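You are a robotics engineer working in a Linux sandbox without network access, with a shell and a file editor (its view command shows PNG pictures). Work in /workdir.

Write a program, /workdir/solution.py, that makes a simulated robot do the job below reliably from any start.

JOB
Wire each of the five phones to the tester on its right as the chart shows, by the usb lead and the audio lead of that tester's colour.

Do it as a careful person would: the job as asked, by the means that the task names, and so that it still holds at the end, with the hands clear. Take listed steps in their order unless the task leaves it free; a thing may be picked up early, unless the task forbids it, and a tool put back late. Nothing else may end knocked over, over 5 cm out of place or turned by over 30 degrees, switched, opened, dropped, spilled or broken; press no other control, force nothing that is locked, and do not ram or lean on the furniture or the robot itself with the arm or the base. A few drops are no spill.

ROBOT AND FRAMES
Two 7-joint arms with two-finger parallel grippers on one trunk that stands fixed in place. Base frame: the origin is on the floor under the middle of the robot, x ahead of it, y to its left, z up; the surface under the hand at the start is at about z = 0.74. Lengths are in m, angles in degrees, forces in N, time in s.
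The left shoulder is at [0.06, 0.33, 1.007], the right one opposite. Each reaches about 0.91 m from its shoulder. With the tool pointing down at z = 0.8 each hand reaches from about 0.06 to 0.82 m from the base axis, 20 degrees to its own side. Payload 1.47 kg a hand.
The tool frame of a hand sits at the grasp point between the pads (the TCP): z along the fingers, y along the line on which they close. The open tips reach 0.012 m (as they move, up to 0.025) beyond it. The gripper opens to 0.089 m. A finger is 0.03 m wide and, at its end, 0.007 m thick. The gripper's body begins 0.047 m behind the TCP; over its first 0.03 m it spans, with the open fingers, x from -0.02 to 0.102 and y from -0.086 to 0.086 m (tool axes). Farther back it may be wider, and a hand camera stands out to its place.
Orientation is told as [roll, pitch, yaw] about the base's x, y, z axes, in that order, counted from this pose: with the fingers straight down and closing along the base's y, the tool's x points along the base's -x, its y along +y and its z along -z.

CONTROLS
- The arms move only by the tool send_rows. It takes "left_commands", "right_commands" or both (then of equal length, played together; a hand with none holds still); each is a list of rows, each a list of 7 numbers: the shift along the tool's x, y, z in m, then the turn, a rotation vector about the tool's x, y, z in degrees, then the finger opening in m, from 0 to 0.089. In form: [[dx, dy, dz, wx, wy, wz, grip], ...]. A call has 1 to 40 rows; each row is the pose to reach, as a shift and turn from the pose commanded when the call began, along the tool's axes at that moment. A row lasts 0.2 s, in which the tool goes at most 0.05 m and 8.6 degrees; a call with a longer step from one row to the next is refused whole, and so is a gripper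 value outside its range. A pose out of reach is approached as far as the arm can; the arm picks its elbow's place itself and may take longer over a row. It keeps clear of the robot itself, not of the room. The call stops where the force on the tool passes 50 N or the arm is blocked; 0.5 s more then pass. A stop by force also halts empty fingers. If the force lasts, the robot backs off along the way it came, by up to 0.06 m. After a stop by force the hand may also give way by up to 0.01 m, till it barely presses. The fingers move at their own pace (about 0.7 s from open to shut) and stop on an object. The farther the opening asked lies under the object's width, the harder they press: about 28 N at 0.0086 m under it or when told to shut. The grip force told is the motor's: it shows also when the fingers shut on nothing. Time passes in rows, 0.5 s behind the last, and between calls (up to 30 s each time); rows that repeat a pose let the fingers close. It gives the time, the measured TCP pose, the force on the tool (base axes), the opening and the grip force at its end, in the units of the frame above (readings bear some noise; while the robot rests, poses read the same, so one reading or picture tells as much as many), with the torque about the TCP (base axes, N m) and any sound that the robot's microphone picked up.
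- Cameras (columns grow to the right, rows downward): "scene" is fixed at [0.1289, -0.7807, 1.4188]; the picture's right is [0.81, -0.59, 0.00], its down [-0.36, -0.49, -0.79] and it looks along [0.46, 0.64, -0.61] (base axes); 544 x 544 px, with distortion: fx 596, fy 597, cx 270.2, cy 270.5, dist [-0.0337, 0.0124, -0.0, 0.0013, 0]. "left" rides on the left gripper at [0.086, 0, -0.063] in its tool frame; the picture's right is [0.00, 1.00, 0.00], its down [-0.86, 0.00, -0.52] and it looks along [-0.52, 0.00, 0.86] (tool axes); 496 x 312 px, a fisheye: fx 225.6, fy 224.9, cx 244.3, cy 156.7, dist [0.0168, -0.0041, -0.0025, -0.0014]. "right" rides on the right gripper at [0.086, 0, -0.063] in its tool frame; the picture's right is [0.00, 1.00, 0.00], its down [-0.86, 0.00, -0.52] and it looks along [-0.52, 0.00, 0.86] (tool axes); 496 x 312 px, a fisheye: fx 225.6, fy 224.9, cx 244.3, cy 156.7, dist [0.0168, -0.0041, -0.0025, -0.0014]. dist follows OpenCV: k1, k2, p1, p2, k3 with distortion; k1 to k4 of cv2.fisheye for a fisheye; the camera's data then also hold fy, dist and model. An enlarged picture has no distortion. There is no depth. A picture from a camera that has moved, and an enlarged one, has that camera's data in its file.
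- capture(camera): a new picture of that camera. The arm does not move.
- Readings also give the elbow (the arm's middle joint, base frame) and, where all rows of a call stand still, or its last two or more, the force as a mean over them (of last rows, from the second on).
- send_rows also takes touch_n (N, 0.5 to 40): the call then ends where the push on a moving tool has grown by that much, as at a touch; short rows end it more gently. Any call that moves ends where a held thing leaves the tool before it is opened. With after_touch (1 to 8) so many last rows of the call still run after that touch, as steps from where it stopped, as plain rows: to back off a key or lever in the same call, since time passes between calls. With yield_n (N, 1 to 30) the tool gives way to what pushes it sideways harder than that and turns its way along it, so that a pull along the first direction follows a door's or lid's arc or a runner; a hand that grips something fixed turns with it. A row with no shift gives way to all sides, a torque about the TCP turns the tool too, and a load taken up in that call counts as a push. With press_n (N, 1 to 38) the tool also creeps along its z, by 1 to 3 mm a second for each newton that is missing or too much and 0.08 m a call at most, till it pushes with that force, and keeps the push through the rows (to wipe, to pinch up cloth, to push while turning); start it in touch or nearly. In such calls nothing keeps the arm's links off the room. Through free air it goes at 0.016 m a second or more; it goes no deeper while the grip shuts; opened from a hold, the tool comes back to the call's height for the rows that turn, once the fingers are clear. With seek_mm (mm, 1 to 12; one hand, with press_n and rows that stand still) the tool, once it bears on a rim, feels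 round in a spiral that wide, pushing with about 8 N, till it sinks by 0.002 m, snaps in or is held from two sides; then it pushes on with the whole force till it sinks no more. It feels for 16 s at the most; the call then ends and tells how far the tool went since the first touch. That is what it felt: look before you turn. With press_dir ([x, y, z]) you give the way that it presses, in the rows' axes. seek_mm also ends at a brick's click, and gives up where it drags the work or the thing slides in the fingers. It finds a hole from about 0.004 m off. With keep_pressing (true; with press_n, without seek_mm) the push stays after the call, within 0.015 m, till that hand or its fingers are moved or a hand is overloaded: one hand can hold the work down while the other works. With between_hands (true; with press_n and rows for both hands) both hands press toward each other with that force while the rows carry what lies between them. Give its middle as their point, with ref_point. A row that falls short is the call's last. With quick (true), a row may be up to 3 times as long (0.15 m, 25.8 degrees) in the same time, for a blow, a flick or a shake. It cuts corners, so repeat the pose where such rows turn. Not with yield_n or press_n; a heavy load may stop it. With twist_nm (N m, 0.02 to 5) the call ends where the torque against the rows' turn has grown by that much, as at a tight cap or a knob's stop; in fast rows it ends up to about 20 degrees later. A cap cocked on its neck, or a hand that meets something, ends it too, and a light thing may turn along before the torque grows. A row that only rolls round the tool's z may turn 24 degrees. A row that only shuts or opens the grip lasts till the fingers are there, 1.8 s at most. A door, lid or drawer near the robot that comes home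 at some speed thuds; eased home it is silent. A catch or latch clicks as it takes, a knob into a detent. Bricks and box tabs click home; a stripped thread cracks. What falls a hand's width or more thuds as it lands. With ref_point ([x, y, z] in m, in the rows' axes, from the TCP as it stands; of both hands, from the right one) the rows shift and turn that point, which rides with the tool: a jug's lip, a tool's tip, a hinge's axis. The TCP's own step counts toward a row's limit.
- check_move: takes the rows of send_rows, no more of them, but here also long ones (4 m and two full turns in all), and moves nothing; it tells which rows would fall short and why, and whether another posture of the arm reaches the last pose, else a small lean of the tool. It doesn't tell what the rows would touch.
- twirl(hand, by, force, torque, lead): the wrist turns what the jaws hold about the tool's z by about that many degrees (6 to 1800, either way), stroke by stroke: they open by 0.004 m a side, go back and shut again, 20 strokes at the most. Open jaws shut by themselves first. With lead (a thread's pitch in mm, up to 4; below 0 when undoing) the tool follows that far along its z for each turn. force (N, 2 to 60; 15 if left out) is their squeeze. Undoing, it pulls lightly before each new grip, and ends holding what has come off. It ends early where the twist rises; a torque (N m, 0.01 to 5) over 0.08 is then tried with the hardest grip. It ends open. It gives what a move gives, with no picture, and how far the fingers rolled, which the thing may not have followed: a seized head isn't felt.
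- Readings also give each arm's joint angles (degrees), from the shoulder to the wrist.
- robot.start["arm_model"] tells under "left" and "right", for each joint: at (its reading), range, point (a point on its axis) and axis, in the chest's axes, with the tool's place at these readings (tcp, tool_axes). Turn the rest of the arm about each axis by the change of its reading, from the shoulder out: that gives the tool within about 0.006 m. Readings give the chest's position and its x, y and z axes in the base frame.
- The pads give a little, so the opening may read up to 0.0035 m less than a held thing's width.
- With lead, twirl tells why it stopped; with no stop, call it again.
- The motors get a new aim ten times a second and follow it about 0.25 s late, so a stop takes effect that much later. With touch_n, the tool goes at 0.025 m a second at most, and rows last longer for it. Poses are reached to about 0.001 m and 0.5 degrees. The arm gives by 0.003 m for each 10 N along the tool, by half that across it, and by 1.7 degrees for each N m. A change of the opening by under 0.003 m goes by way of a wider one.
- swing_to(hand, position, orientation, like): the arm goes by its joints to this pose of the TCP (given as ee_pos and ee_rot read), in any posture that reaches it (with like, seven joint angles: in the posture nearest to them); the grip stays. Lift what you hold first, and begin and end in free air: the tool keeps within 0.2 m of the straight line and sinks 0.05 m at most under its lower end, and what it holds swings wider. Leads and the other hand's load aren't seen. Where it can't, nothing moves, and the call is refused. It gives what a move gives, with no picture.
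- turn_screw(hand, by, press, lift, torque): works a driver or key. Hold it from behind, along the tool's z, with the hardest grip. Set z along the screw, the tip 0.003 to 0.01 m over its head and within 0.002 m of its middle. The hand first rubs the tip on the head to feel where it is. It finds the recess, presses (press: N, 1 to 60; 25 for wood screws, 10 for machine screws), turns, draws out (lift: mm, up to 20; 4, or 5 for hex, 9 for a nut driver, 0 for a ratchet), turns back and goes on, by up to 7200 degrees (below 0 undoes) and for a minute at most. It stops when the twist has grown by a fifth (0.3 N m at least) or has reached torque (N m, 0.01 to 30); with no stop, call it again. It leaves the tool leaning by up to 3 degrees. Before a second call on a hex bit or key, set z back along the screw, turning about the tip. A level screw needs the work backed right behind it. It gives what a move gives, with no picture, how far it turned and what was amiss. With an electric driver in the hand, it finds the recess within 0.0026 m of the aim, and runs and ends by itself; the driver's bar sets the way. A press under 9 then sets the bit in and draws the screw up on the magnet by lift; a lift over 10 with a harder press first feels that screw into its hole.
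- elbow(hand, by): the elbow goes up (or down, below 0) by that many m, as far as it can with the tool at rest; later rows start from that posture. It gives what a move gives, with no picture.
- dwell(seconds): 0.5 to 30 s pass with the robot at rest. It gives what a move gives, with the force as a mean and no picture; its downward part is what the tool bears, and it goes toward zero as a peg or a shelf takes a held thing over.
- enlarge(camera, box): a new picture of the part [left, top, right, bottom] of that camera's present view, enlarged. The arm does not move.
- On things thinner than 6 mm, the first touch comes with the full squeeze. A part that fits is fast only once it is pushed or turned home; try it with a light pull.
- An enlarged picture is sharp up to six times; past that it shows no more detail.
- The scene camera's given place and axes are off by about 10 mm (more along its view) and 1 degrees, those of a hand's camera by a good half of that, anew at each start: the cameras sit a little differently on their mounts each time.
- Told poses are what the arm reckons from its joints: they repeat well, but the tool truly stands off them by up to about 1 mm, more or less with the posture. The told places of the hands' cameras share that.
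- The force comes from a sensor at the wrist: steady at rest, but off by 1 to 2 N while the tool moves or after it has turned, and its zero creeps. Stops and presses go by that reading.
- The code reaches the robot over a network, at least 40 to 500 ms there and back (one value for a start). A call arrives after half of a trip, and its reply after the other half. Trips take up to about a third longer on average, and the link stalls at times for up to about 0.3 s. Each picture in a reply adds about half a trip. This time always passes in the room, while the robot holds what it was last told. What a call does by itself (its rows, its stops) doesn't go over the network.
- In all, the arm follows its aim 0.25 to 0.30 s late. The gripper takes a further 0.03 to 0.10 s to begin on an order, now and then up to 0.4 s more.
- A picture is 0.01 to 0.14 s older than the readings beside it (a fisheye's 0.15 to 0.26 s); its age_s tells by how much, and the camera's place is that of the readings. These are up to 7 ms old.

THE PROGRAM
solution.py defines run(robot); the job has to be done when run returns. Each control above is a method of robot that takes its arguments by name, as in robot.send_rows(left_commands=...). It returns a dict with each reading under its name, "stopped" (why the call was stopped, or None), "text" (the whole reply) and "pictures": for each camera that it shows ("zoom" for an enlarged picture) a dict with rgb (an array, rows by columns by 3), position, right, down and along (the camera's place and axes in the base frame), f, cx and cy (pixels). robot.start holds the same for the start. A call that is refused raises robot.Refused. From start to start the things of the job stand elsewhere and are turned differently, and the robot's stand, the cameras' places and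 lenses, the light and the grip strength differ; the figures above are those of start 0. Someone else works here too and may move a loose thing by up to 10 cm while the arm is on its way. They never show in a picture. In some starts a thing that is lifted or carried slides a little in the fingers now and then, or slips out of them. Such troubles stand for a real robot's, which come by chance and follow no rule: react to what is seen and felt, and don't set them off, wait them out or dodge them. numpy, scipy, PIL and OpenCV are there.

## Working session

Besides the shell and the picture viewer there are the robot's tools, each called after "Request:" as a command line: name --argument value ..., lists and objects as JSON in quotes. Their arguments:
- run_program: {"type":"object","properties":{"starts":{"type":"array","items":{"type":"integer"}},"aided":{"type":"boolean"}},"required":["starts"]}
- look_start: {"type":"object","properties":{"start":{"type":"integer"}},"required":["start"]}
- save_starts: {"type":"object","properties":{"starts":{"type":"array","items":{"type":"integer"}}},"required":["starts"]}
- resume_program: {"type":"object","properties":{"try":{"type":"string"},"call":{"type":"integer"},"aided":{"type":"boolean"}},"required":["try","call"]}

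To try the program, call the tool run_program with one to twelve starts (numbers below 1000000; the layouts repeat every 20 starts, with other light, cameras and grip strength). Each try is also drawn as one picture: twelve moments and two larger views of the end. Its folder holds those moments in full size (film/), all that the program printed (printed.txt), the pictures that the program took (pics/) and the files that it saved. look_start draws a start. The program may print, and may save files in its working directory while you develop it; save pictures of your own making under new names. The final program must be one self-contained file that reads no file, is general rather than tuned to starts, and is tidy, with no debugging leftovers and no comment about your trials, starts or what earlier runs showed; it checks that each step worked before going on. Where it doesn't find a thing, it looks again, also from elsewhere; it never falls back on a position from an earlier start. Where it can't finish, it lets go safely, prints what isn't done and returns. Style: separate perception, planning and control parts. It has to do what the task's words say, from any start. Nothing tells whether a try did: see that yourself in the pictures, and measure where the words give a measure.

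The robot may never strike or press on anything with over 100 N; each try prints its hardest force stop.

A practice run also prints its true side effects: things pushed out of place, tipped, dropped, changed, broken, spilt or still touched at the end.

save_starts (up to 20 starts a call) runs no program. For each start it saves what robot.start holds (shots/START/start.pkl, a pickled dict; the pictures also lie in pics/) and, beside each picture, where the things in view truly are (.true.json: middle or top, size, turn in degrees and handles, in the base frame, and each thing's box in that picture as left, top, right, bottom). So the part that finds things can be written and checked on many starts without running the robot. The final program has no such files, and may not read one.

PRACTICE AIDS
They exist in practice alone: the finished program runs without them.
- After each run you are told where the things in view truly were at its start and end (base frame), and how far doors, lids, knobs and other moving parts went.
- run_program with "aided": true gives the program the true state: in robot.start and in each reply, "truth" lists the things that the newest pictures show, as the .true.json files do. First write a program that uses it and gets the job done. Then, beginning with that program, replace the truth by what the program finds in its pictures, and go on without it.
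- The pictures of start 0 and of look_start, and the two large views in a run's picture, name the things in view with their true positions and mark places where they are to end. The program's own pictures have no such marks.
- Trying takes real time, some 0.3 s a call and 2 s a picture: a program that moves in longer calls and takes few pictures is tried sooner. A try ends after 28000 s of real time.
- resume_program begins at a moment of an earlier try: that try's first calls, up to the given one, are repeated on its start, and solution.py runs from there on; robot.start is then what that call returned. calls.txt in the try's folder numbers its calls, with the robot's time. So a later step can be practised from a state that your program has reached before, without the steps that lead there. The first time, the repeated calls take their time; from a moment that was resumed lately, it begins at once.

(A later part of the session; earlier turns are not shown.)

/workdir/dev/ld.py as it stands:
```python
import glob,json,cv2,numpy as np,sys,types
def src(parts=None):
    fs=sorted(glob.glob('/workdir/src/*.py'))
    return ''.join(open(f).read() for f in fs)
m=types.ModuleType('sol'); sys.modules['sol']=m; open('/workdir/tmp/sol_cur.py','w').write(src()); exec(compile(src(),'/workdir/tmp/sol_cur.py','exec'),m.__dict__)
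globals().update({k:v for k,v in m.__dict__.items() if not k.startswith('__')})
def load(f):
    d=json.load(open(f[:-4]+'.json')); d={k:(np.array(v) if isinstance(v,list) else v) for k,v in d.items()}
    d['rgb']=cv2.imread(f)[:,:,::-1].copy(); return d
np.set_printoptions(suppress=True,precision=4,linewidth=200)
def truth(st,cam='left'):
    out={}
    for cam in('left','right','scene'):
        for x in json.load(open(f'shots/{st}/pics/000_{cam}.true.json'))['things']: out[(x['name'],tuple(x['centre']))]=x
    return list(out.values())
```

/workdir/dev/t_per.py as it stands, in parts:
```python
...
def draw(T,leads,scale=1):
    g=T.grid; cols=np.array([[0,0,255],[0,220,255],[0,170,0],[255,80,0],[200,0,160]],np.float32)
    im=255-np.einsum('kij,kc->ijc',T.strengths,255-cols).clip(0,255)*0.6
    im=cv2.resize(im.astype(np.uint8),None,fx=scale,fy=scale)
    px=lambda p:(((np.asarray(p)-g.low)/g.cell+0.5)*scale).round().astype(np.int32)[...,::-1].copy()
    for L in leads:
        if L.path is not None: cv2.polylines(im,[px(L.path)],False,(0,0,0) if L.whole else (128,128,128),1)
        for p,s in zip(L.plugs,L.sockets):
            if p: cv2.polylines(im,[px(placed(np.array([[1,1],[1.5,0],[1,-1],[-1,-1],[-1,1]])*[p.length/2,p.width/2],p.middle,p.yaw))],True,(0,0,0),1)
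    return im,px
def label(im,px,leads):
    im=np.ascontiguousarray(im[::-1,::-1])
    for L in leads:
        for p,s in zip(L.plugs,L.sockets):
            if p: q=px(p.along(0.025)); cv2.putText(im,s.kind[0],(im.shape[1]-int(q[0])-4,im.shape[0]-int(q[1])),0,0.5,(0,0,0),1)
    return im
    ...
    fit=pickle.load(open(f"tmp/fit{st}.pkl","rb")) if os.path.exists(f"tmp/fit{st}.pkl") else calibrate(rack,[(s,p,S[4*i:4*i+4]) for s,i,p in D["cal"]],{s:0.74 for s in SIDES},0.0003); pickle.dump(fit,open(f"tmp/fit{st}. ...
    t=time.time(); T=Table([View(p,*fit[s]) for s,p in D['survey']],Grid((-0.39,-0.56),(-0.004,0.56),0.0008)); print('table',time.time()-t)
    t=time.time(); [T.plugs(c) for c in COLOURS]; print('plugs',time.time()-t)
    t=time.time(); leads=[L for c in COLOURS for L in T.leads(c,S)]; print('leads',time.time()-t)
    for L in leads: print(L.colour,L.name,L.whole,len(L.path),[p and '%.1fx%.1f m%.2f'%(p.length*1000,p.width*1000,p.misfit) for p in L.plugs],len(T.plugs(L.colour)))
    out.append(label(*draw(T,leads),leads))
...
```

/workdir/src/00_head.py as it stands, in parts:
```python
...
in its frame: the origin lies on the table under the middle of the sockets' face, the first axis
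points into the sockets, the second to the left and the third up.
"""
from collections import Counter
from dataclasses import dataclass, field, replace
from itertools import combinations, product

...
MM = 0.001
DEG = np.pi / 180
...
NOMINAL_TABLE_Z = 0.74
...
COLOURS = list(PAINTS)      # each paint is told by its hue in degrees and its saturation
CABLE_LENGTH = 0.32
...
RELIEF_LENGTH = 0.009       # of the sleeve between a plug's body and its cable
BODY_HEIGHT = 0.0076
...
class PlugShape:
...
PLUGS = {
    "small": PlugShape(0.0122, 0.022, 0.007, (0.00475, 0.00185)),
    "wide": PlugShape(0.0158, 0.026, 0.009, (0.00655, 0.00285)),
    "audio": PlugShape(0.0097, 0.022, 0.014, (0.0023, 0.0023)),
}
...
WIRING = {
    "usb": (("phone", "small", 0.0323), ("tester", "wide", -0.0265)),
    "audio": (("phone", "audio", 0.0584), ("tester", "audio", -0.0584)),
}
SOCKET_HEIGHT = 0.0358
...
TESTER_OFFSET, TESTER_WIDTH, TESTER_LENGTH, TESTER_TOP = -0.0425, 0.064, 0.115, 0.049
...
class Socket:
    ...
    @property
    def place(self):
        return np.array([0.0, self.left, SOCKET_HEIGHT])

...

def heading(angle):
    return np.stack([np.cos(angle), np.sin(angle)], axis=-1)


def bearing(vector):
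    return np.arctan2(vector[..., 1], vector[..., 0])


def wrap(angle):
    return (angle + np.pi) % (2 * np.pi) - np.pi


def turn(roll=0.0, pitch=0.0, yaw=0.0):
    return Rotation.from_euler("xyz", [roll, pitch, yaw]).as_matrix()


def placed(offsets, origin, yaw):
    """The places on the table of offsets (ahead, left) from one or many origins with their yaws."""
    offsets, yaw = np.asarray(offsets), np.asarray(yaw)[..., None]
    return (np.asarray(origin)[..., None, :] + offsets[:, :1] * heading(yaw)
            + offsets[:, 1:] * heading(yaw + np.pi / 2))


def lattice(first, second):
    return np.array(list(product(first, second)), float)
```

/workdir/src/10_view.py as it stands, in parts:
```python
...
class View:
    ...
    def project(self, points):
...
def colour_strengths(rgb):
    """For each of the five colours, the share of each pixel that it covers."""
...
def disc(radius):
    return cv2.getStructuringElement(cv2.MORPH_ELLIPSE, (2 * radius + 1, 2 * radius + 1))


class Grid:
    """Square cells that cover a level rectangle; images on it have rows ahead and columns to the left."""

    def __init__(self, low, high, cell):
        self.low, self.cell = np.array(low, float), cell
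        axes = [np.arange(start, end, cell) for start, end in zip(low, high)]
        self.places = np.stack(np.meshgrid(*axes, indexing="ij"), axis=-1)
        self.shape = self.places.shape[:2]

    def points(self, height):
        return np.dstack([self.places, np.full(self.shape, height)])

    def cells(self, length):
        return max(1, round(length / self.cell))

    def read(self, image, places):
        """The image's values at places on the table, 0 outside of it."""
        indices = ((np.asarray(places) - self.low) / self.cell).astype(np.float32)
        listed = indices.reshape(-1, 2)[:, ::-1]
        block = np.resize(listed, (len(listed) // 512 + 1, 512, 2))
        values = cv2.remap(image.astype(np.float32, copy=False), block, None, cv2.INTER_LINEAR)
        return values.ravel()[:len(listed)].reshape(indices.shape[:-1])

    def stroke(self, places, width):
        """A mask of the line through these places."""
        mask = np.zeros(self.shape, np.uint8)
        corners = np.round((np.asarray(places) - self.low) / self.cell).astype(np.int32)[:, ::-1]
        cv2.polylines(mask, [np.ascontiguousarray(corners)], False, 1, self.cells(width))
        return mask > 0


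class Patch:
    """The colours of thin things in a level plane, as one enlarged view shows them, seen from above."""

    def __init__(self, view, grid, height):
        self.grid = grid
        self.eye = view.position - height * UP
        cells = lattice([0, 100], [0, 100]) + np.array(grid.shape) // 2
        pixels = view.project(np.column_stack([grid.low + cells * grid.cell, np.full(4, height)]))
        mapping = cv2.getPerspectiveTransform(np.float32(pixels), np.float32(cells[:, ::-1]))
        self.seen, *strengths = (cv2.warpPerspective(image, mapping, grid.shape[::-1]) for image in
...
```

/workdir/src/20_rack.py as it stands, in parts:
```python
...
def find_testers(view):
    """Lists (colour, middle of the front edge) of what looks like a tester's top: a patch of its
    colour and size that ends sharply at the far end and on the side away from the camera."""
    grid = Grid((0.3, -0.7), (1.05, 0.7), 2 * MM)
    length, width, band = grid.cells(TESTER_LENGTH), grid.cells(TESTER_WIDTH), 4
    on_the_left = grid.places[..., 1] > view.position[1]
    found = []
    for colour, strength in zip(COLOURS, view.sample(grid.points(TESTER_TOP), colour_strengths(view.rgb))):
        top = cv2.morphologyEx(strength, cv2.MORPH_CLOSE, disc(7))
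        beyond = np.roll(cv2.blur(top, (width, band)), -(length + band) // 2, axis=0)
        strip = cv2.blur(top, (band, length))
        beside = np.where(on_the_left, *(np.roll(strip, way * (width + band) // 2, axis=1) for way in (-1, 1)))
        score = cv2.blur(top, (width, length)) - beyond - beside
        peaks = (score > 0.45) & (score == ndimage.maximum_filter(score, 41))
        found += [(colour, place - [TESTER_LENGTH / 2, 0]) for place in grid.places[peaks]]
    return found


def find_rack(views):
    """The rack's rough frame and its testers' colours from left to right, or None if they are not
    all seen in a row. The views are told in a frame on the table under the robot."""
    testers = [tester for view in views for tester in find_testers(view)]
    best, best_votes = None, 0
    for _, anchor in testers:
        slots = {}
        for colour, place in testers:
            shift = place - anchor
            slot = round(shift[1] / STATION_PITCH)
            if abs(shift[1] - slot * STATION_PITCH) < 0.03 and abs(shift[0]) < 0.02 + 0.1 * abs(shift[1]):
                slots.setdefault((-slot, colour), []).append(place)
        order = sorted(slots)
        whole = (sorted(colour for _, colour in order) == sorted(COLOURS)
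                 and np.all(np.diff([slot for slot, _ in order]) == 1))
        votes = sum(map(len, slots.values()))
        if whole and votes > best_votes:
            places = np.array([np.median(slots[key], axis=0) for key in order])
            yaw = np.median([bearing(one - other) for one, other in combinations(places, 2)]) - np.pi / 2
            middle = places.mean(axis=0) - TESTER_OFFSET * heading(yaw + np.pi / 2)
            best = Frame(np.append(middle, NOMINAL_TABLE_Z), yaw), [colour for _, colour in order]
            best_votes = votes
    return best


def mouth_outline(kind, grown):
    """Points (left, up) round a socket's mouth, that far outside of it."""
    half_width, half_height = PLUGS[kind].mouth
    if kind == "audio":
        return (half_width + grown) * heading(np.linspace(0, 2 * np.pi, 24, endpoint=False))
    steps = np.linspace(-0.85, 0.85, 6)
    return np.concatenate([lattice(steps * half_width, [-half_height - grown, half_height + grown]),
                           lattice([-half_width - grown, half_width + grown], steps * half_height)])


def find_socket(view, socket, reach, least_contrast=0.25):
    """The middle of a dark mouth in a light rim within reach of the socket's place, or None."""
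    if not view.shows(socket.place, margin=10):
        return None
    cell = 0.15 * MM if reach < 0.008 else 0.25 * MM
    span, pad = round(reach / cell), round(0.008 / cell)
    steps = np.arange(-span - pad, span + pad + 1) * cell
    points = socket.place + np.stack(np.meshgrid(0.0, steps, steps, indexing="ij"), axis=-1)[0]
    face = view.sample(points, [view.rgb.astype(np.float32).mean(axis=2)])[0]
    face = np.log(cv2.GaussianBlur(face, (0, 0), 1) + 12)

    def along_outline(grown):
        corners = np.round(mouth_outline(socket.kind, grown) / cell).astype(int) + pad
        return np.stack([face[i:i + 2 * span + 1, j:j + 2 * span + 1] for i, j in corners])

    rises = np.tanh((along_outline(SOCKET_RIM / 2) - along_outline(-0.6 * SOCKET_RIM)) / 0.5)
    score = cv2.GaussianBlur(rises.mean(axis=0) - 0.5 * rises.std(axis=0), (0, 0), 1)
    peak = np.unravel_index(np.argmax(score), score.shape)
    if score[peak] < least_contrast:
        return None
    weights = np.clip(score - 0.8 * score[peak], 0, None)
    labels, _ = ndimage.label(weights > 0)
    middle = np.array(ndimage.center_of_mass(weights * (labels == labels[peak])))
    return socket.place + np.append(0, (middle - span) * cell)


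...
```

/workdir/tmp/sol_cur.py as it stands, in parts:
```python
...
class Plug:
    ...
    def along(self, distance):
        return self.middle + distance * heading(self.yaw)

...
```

```bash
cd /workdir && python3 - <<'E'
s=open('src/00_head.py').read()
s=s.replace('''points into the sockets, the second to the left and the third up.
''','''points into the sockets, the second to the left and the third up. A place on the table is a
complex number, ahead + 1j * left, so that multiplying by heading(angle) turns it.
''')
s=s[:s.index('def heading')]+'''def heading(angle):
    return np.exp(1j * np.asarray(angle))


def wrap(angle):
    return (angle + np.pi) % (2 * np.pi) - np.pi


def turn(roll=0.0, pitch=0.0, yaw=0.0):
    return Rotation.from_euler("xyz", [roll, pitch, yaw]).as_matrix()


def lattice(aheads, lefts):
    """All places with one of these distances ahead and one of these to the left."""
    return (np.reshape(aheads, (-1, 1)) + 1j * np.asarray(lefts)).ravel()


def above(places, height):
    """The points at that height over places on the table."""
    return np.stack(np.broadcast_arrays(np.real(places), np.imag(places), height), axis=-1)


def under(point):
    return complex(point[0], point[1])


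'''
s=s.replace('PlugShape(0.0122, 0.022,','PlugShape(0.0122, 0.0225,').replace('PlugShape(0.0097, 0.022,','PlugShape(0.0095, 0.0225,')
s=s.replace('''    def place(self):
        return np.array([0.0, self.left, SOCKET_HEIGHT])''','''    def point(self):
        return above(1j * self.left, SOCKET_HEIGHT)''')
open('src/00_head.py','w').write(s)

s=open('src/10_view.py').read()
s=s[:s.index('class Grid')]+'''class Grid:
    """Square cells that cover a level rectangle; images on it have rows ahead and columns to the left."""

    def __init__(self, low, high, cell):
        self.low, self.cell = low, cell
        self.places = np.arange(low.real, high.real, cell)[:, None] + 1j * np.arange(low.imag, high.imag, cell)
        self.shape = self.places.shape

    def cells(self, length):
        return max(1, round(length / self.cell))

    def pixels(self, places):
        offsets = (np.ravel(places) - self.low) / self.cell
        return np.column_stack([offsets.imag, offsets.real]).astype(np.float32)

    def read(self, image, places):
        """The image's values at places on the table, 0 outside of it."""
        count = np.size(places)
        block = np.resize(self.pixels(places), (count // 256 + 1, 256, 2))
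        return cv2.remap(image, block, None, cv2.INTER_LINEAR).ravel()[:count].reshape(np.shape(places))

    def stroke(self, places, width):
        """A mask of the line through these places."""
        mask = np.zeros(self.shape, np.uint8)
        cv2.polylines(mask, [np.round(self.pixels(places)).astype(np.int32)], False, 1, self.cells(width))
        return mask > 0


class Patch:
    """The colours of thin things in a level plane, as one enlarged view shows them, seen from above."""

    def __init__(self, view, grid, height):
        self.grid = grid
        self.eye, self.eye_height = under(view.position), view.position[2] - height
        corners = self.eye + lattice([0, 0.1], [0, 0.1]) * heading(np.angle(under(view.axes[:, 2])))
        mapping = cv2.getPerspectiveTransform(np.float32(view.project(above(corners, height))), grid.pixels(corners))
        self.seen, *strengths = (cv2.warpPerspective(image, mapping, grid.shape[::-1]) for image in
                                 [np.ones(view.rgb.shape[:2], np.float32), *colour_strengths(view.rgb)])
        size = tuple(count // grid.cells(0.004) for count in grid.shape[::-1])
        known = cv2.resize(self.seen, size, interpolation=cv2.INTER_AREA) > 0.99
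        self.strengths = [self.without_ground(strength, known) for strength in strengths]

    @staticmethod
    def without_ground(strength, known):
        """Takes away what belongs to broad coloured areas, such as mats."""
        coarse = cv2.resize(strength, known.shape[::-1], interpolation=cv2.INTER_AREA)
        lowest = cv2.erode(np.where(known, coarse, 1), np.ones((9, 9), np.uint8))
        ground = cv2.dilate(np.where(known, lowest, 0), np.ones((11, 11), np.uint8))
        ground = cv2.resize(np.minimum(ground, 0.6), strength.shape[::-1])
        return np.maximum(strength - ground, 0) / (1 - ground)

    def slant(self, place):
        """How far a thing at this place seems to shift for each unit of its height."""
        return (place - self.eye) / self.eye_height


def own_and_other(strengths, colour):
    """The strength of one colour, and that of the strongest other one."""
    others = list(strengths)
    return others.pop(COLOURS.index(colour)), reduce(np.maximum, others)


'''
open('src/10_view.py','w').write(s)
s=open('src/00_head.py').read().replace("from itertools","from functools import reduce\nfrom itertools"); open('src/00_head.py','w').write(s)

s=open('src/20_rack.py').read()
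for a,b in [("Grid((0.3, -0.7), (1.05, 0.7), 2 * MM)","Grid(0.3 - 0.7j, 1.05 + 0.7j, 2 * MM)"),("grid.places[..., 1] >","grid.places.imag >"),
 ("grid.points(TESTER_TOP)","above(grid.places, TESTER_TOP)"),("place - [TESTER_LENGTH / 2, 0]","place - TESTER_LENGTH / 2"),
 ("shift[1]","shift.imag"),("shift[0]","shift.real"),("np.median(slots[key], axis=0)","np.mean(slots[key])"),("bearing(one - other)","np.angle(one - other)"),
 ("places.mean(axis=0) - TESTER_OFFSET * heading(yaw + np.pi / 2)","places.mean() - 1j * TESTER_OFFSET * heading(yaw)"),("np.append(middle, NOMINAL_TABLE_Z)","above(middle, NOMINAL_TABLE_Z)"),
 ("Points (left, up) round","Offsets, left + 1j * up, round"),("socket.place","socket.point"),
 ('''        corners = np.round(mouth_outline(socket.kind, grown) / cell).astype(int) + pad
        return np.stack([face[i:i + 2 * span + 1, j:j + 2 * span + 1] for i, j in corners])''','''        shifts = mouth_outline(socket.kind, grown) / cell + pad * (1 + 1j)
        return np.stack([face[round(shift.real):, round(shift.imag):][:2 * span + 1, :2 * span + 1] for shift in shifts])''')]:
    assert a in s,a
    s=s.replace(a,b)
open('src/20_rack.py','w').write(s)
E
cat > src/30_leads.py <<'E'
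# ======================================================================================
# Perception: plugs and cables
# ======================================================================================

TRACE_STEP = 4 * MM


@dataclass(eq=False)
class Plug:
    """A plug's body as seen: its middle on the table, the way that it points and its size."""
    colour: str
    middle: complex
    yaw: float
    length: float
    width: float
    misfit: float = 0.0

    def at(self, offsets):
        return self.middle + offsets * heading(self.yaw)

    @property
    def front(self):
        return self.at(self.length / 2)

    @property
    def tail(self):
        return self.at(-self.length / 2 - RELIEF_LENGTH)

    def unlikeness(self, kind):
        """How badly its size fits that kind, lying flat or on its side, in mm."""
        shape = PLUGS[kind]
        across = min(abs(self.width - shape.width), abs(self.width - BODY_HEIGHT) + 1.5 * MM)
        return (across + 0.4 * abs(self.length - shape.length)) / MM

    @property
    def kind(self):
        return min(PLUGS, key=self.unlikeness)

    def body_mask(self, grid, margin):
        reach = (self.length - self.width) / 2 + 2 * MM
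        return (grid.stroke([self.at(-reach), self.at(reach)], self.width + 2 * margin)
                | grid.stroke([self.tail, self.middle], 5 * MM + 2 * margin))

    def pin_mask(self, grid):
        shape = PLUGS[self.kind]
        return grid.stroke([self.middle, self.at(self.length / 2 + shape.pin_length - shape.mouth[0])], 2 * shape.mouth[0])


def outside_of_plug(offsets, length, width, slant):
    """How far offsets lie outside of the outline of a rounded body and its sleeve, seen at a slant."""
    ahead, left = offsets.real, np.abs(offsets.imag)
    sweep = slant * BODY_HEIGHT / 3
    normal = 1j * heading(np.angle(slant))
    body = reduce(np.maximum, [np.abs(ahead) - length / 2 - abs(sweep.real), left - width / 2 - abs(sweep.imag),
                               np.abs((offsets / normal).real) - abs(normal.real) * length / 2 - abs(normal.imag) * width / 2])
    radius = np.interp(ahead, [-length / 2 - RELIEF_LENGTH, -length / 2], [2 * MM, 2.8 * MM])
    return np.minimum(body, np.maximum(left - radius * np.hypot(1, slant.imag), ahead))


def fit_plug(patch, guess):
    """Fits the outline of a plug to its colour in the patch. Other cables may cover it or lie beside it."""
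    window = Grid(-0.021 - 0.014j, 0.022 + 0.0141j, 0.7 * MM)
    places = guess.at(window.places)
    own, other = own_and_other([patch.grid.read(strength, places) for strength in patch.strengths], guess.colour)
    trusted = np.maximum(1 - 2 * cv2.dilate(other, disc(1)), 0) * patch.grid.read(patch.seen, places)
    slant = patch.slant(guess.middle) / heading(guess.yaw)

    def misfits(values, softness):
        outside = outside_of_plug((window.places - under(values)) / heading(values[2]), *values[3:], slant)
        gap = own - (0.5 - 0.5 * np.tanh(outside / softness))
        weights = trusted / (1 + (gap > 0) * np.square(np.square(np.maximum(outside, 0) / (2.5 * softness))))
        return np.append(gap * weights, (values[3:] - [0.023, 0.012]) / (4 * MM))

    values = np.array([0, 0, 0, guess.length, guess.width])
    for softness in (1.3 * MM, 0.7 * MM):
        fit = least_squares(misfits, values, x_scale=[MM, MM, 0.1, MM, MM], args=(softness,), max_nfev=10, ftol=3e-3)
        values = fit.x
    inside = outside_of_plug((window.places - under(values)) / heading(values[2]), *values[3:], slant) < 0
    misfit = np.sqrt(2 * fit.cost / (trusted[inside].sum() + 1)) + 0.3 * (1 - np.sum(own[inside]) / (inside.sum() + 1))
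    return Plug(guess.colour, guess.at(under(values)), wrap(guess.yaw + values[2]), *values[3:], misfit)


def plug_guesses(grid, strengths, colour):
    """Rough plugs, the likeliest first: thick spots of a colour with a cable behind and none around."""
    own, other = own_and_other(strengths, colour)
    other = cv2.dilate(other, disc(grid.cells(1 * MM)))
    bridged = np.maximum(own, np.minimum(cv2.morphologyEx(own, cv2.MORPH_CLOSE, disc(grid.cells(3.5 * MM))), other))
    thickness = cv2.distanceTransform((bridged > 0.5).astype(np.uint8), cv2.DIST_L2, 3) * grid.cell
    stride = grid.cells(1.6 * MM)
    middles = grid.places[::stride, ::stride][thickness[::stride, ::stride] > 3.1 * MM]
    middles = middles[::1 + len(middles) // 800]
    if not len(middles):
        return []
    maybe_own = np.maximum(bridged, 0.6 * other)
    yaws, widths = np.arange(0, 2 * np.pi, 12 * DEG), (0.0095, 0.015)
    aheads, sides = np.array([-9, -4.5, 0, 4.5, 9]) * MM, np.array([-1, 1])
    scores = []
    for width in widths:
        parts = [(1.0, maybe_own, lattice(aheads, sides * (width / 2 - 1.5 * MM))),
                 (0.5, maybe_own, lattice([-0.016, -0.019, -0.022], [0])),
                 (-0.5, own, lattice(aheads, sides * (width / 2 + 4 * MM))),
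                 (-0.4, own, lattice([0.0175], [-0.003, 0, 0.003])),
                 (-0.3, own, lattice([-0.019], sides * 0.006))]
        scores.append(sum(weight * grid.read(image, middles[:, None, None] + np.outer(heading(yaws), offsets)).mean(axis=-1)
                          for weight, image, offsets in parts))
    scores, guesses = np.array(scores), []
    while scores.max() > 0.9 and len(guesses) < 8:
        which, where, way = np.unravel_index(np.argmax(scores), scores.shape)
        guesses.append(Plug(colour, middles[where], yaws[way], 0.023, widths[which]))
        offsets = (middles - middles[where]) / heading(yaws[way])
        scores[:, (np.abs(offsets.real) < 0.018) & (np.abs(offsets.imag) < 0.008)] = 0
    return guesses


def trace_cable(grid, ridge, start, yaw, ends=()):
    """Follows a cable from a start by a beam search. For each plug of ends that a cable of the right
    length can reach, and under None for the best open path, gives (share of it seen, path)."""
    turns = np.array([0, -6, 6, -14, 14, -26, 26]) * DEG
    places, ways, scores = np.array([start]), heading([yaw]), np.zeros(1)
    history, results = [], {}

    def path_to(index):
        path = []
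        for earlier, parents in reversed(history):
            path.append(earlier[index])
            index = parents[index]
        return np.array([start, *path[::-1]])

    for count in range(1, round(1.08 * CABLE_LENGTH / TRACE_STEP) + 1):
        ways = ways[:, None] * heading(turns)
        gains = grid.read(ridge, places[:, None, None] + ways[..., None] * [TRACE_STEP / 2, TRACE_STEP]).mean(axis=-1)
        scores = (scores[:, None] + gains - 1.2 * turns ** 2).ravel()
        places, ways = (places[:, None] + TRACE_STEP * ways).ravel(), ways.ravel()
        order = np.argsort(-scores)
        cells = np.round(places / (2.5 * MM))
        keys = 1e6 * cells.real + 1e2 * cells.imag + np.round(np.angle(ways) / (15 * DEG))
        kept = order[np.sort(np.unique(keys[order], return_index=True)[1])[:200]]
        places, ways, scores = places[kept], ways[kept], scores[kept]
        history.append((places, kept // len(turns)))
        length = count * TRACE_STEP
        if count == round(0.7 * CABLE_LENGTH / TRACE_STEP):
            results[None] = scores[0] / count, path_to(0)
        for end in ends if length > 0.82 * CABLE_LENGTH else []:
            misses = np.abs((places - end.tail) / (3 * MM)) ** 2 + np.abs((ways - heading(end.yaw)) / 0.5) ** 2
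            shares = (scores - misses - ((length - CABLE_LENGTH) / 0.015) ** 2) / count
            if shares.max() > results.get(end, (0.5,))[0]:
                results[end] = shares.max(), path_to(shares.argmax())
    return results


@dataclass(eq=False)
class Lead:
    """A lead that is not yet fully plugged in, with the loose plug seen for each of its open sockets."""
    colour: str
    name: str
    sockets: list
    plugs: list             # None where a plug is not seen
    path: np.ndarray        # of its cable from a plug's tail on, in even steps
    whole: bool             # whether the path leads all the way to the other plug


class Table:
    """What some views show of the leads on the table."""

    def __init__(self, views, grid, height=BODY_HEIGHT / 2):
        self.grid = grid
        self.patches = [Patch(view, grid, height) for view in views]
        self.strengths = np.zeros((len(COLOURS), *grid.shape), np.float32)
        nearest = np.full(grid.shape, np.inf)
        for patch in self.patches:
            aside = np.abs(grid.places[0].imag - patch.eye.imag)
            better = (cv2.erode(patch.seen, disc(3)) > 0.99) & (aside < nearest)
            np.copyto(self.strengths, patch.strengths, where=better)
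            np.copyto(nearest, aside, where=better)
        self.found = {}

    def plugs(self, colour):
        """The loose plugs of a colour."""
        if colour not in self.found:
            plugs = []
            for guess in plug_guesses(self.grid, self.strengths, colour):
                corners = guess.at(lattice([-0.022, 0.018], [-0.012, 0.012]))
                plug = fit_plug(max(self.patches, key=lambda patch: self.grid.read(patch.seen, corners).sum()
                                    - abs(patch.slant(guess.middle))), guess)
                is_new = all(abs(plug.middle - other.middle) > 7 * MM for other in plugs)
                if is_new and plug.misfit < 0.45 and plug.unlikeness(plug.kind) < 4:
                    plugs.append(plug)
            self.found[colour] = plugs
        return self.found[colour]

    def ridge(self, colour):
        """High along the middle of that colour's cables, and fair where another colour may hide them."""
        own, other = own_and_other(self.strengths, colour)
        return cv2.GaussianBlur(np.maximum(own, 0.55 * other), (0, 0), 0.7 * MM / self.grid.cell)

    def leads(self, colour, open_sockets):
        """The leads of a colour that have open sockets; the plugs seen are shared out by size and cable."""
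        groups = [group for name in WIRING
                  if (group := [socket for socket in open_sockets if (socket.colour, socket.lead) == (colour, name)])]
        if not groups:
            return []
        plugs, ridge = self.plugs(colour)[:6], self.ridge(colour)
        traces = {plug: trace_cable(self.grid, ridge, plug.tail, plug.yaw + np.pi, set(plugs) - {plug}) for plug in plugs}

        def readings(sockets):
            for ends in product([None, *plugs], repeat=len(sockets)):
                seen = [plug for plug in ends if plug]
                if len(set(seen)) < len(seen):
                    continue
                links = [traces[one][other] for one in seen for other in seen if other in traces[one]]
                share, path = max(links or [traces[plug][None] for plug in seen] or [(0.6, None)], key=lambda link: link[0])
                cost = 25 * (0.8 - share) + sum(plug.unlikeness(socket.kind) + 3 * plug.misfit if plug else 8
                                                for plug, socket in zip(ends, sockets))
                if len(seen) == 2:
                    cost += 4 * (not links) + 0.5 * (seen[0].middle.imag < seen[1].middle.imag)
                yield cost, Lead(colour, sockets[0].lead, sockets, list(ends), path, bool(links))

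        def shares_no_plug(choice):
            seen = [plug for _, lead in choice for plug in lead.plugs if plug]
            return len(set(seen)) == len(seen)

        choices = filter(shares_no_plug, product(*(list(readings(group)) for group in groups)))
        return [lead for _, lead in min(choices, key=lambda choice: sum(cost for cost, _ in choice))]


E
python3 - <<'E'
s=open('/workdir/dev/t_per.py').read()
s=s.replace("px=lambda p:(((np.asarray(p)-g.low)/g.cell+0.5)*scale).round().astype(np.int32)[...,::-1].copy()","px=lambda p:((g.pixels(p)+0.5)*scale).round().astype(np.int32)")
s=s.replace("placed(np.array([[1,1],[1.5,0],[1,-1],[-1,-1],[-1,1]])*[p.length/2,p.width/2],p.middle,p.yaw)","p.at(np.array([1,1.5,1,-1,-1])*p.length/2+1j*np.array([1,0,-1,-1,1])*p.width/2)").replace("px(p.along(0.025))","px(p.at(0.025))[0]").replace("Grid((-0.39,-0.56),(-0.004,0.56),0.0008)","Grid(-0.39-0.56j,-0.004+0.56j,0.0008)")
s=s.replace("for L in leads: print(","for L in leads if st==19 else []: print(")
open('/workdir/dev/t_per.py','w').write(s)
E
rm tmp/fit*.pkl; python3 dev/t_per.py
```

```text
table 1.45479154586792
plugs 1.0910263061523438
leads 1.361769199371338
table 1.2384881973266602
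plugs 0.9370710849761963
leads 1.3693735599517822
table 0.8234813213348389
plugs 1.1236121654510498
leads 1.3728961944580078
red usb True 81 ['23.6x12.4 m0.12', '26.8x15.7 m0.12'] 5
red audio True 82 ['22.7x8.6 m0.15', '22.7x8.6 m0.15'] 5
yellow usb True 80 ['23.5x12.1 m0.13', '26.7x15.8 m0.13'] 4
yellow audio True 83 ['22.9x8.7 m0.14', '22.9x8.7 m0.14'] 4
green usb False 57 ['23.6x11.2 m0.12', None] 4
green audio True 81 ['22.6x8.2 m0.15', '22.6x8.3 m0.15'] 4
blue usb True 80 ['23.5x12.0 m0.11', '26.8x15.5 m0.12'] 4
blue audio True 81 ['22.9x9.0 m0.12', '22.8x8.8 m0.12'] 4
purple usb True 79 ['23.5x12.5 m0.09', '26.7x15.8 m0.09'] 4
purple audio True 82 ['22.8x8.6 m0.12', '22.6x8.9 m0.12'] 4
```

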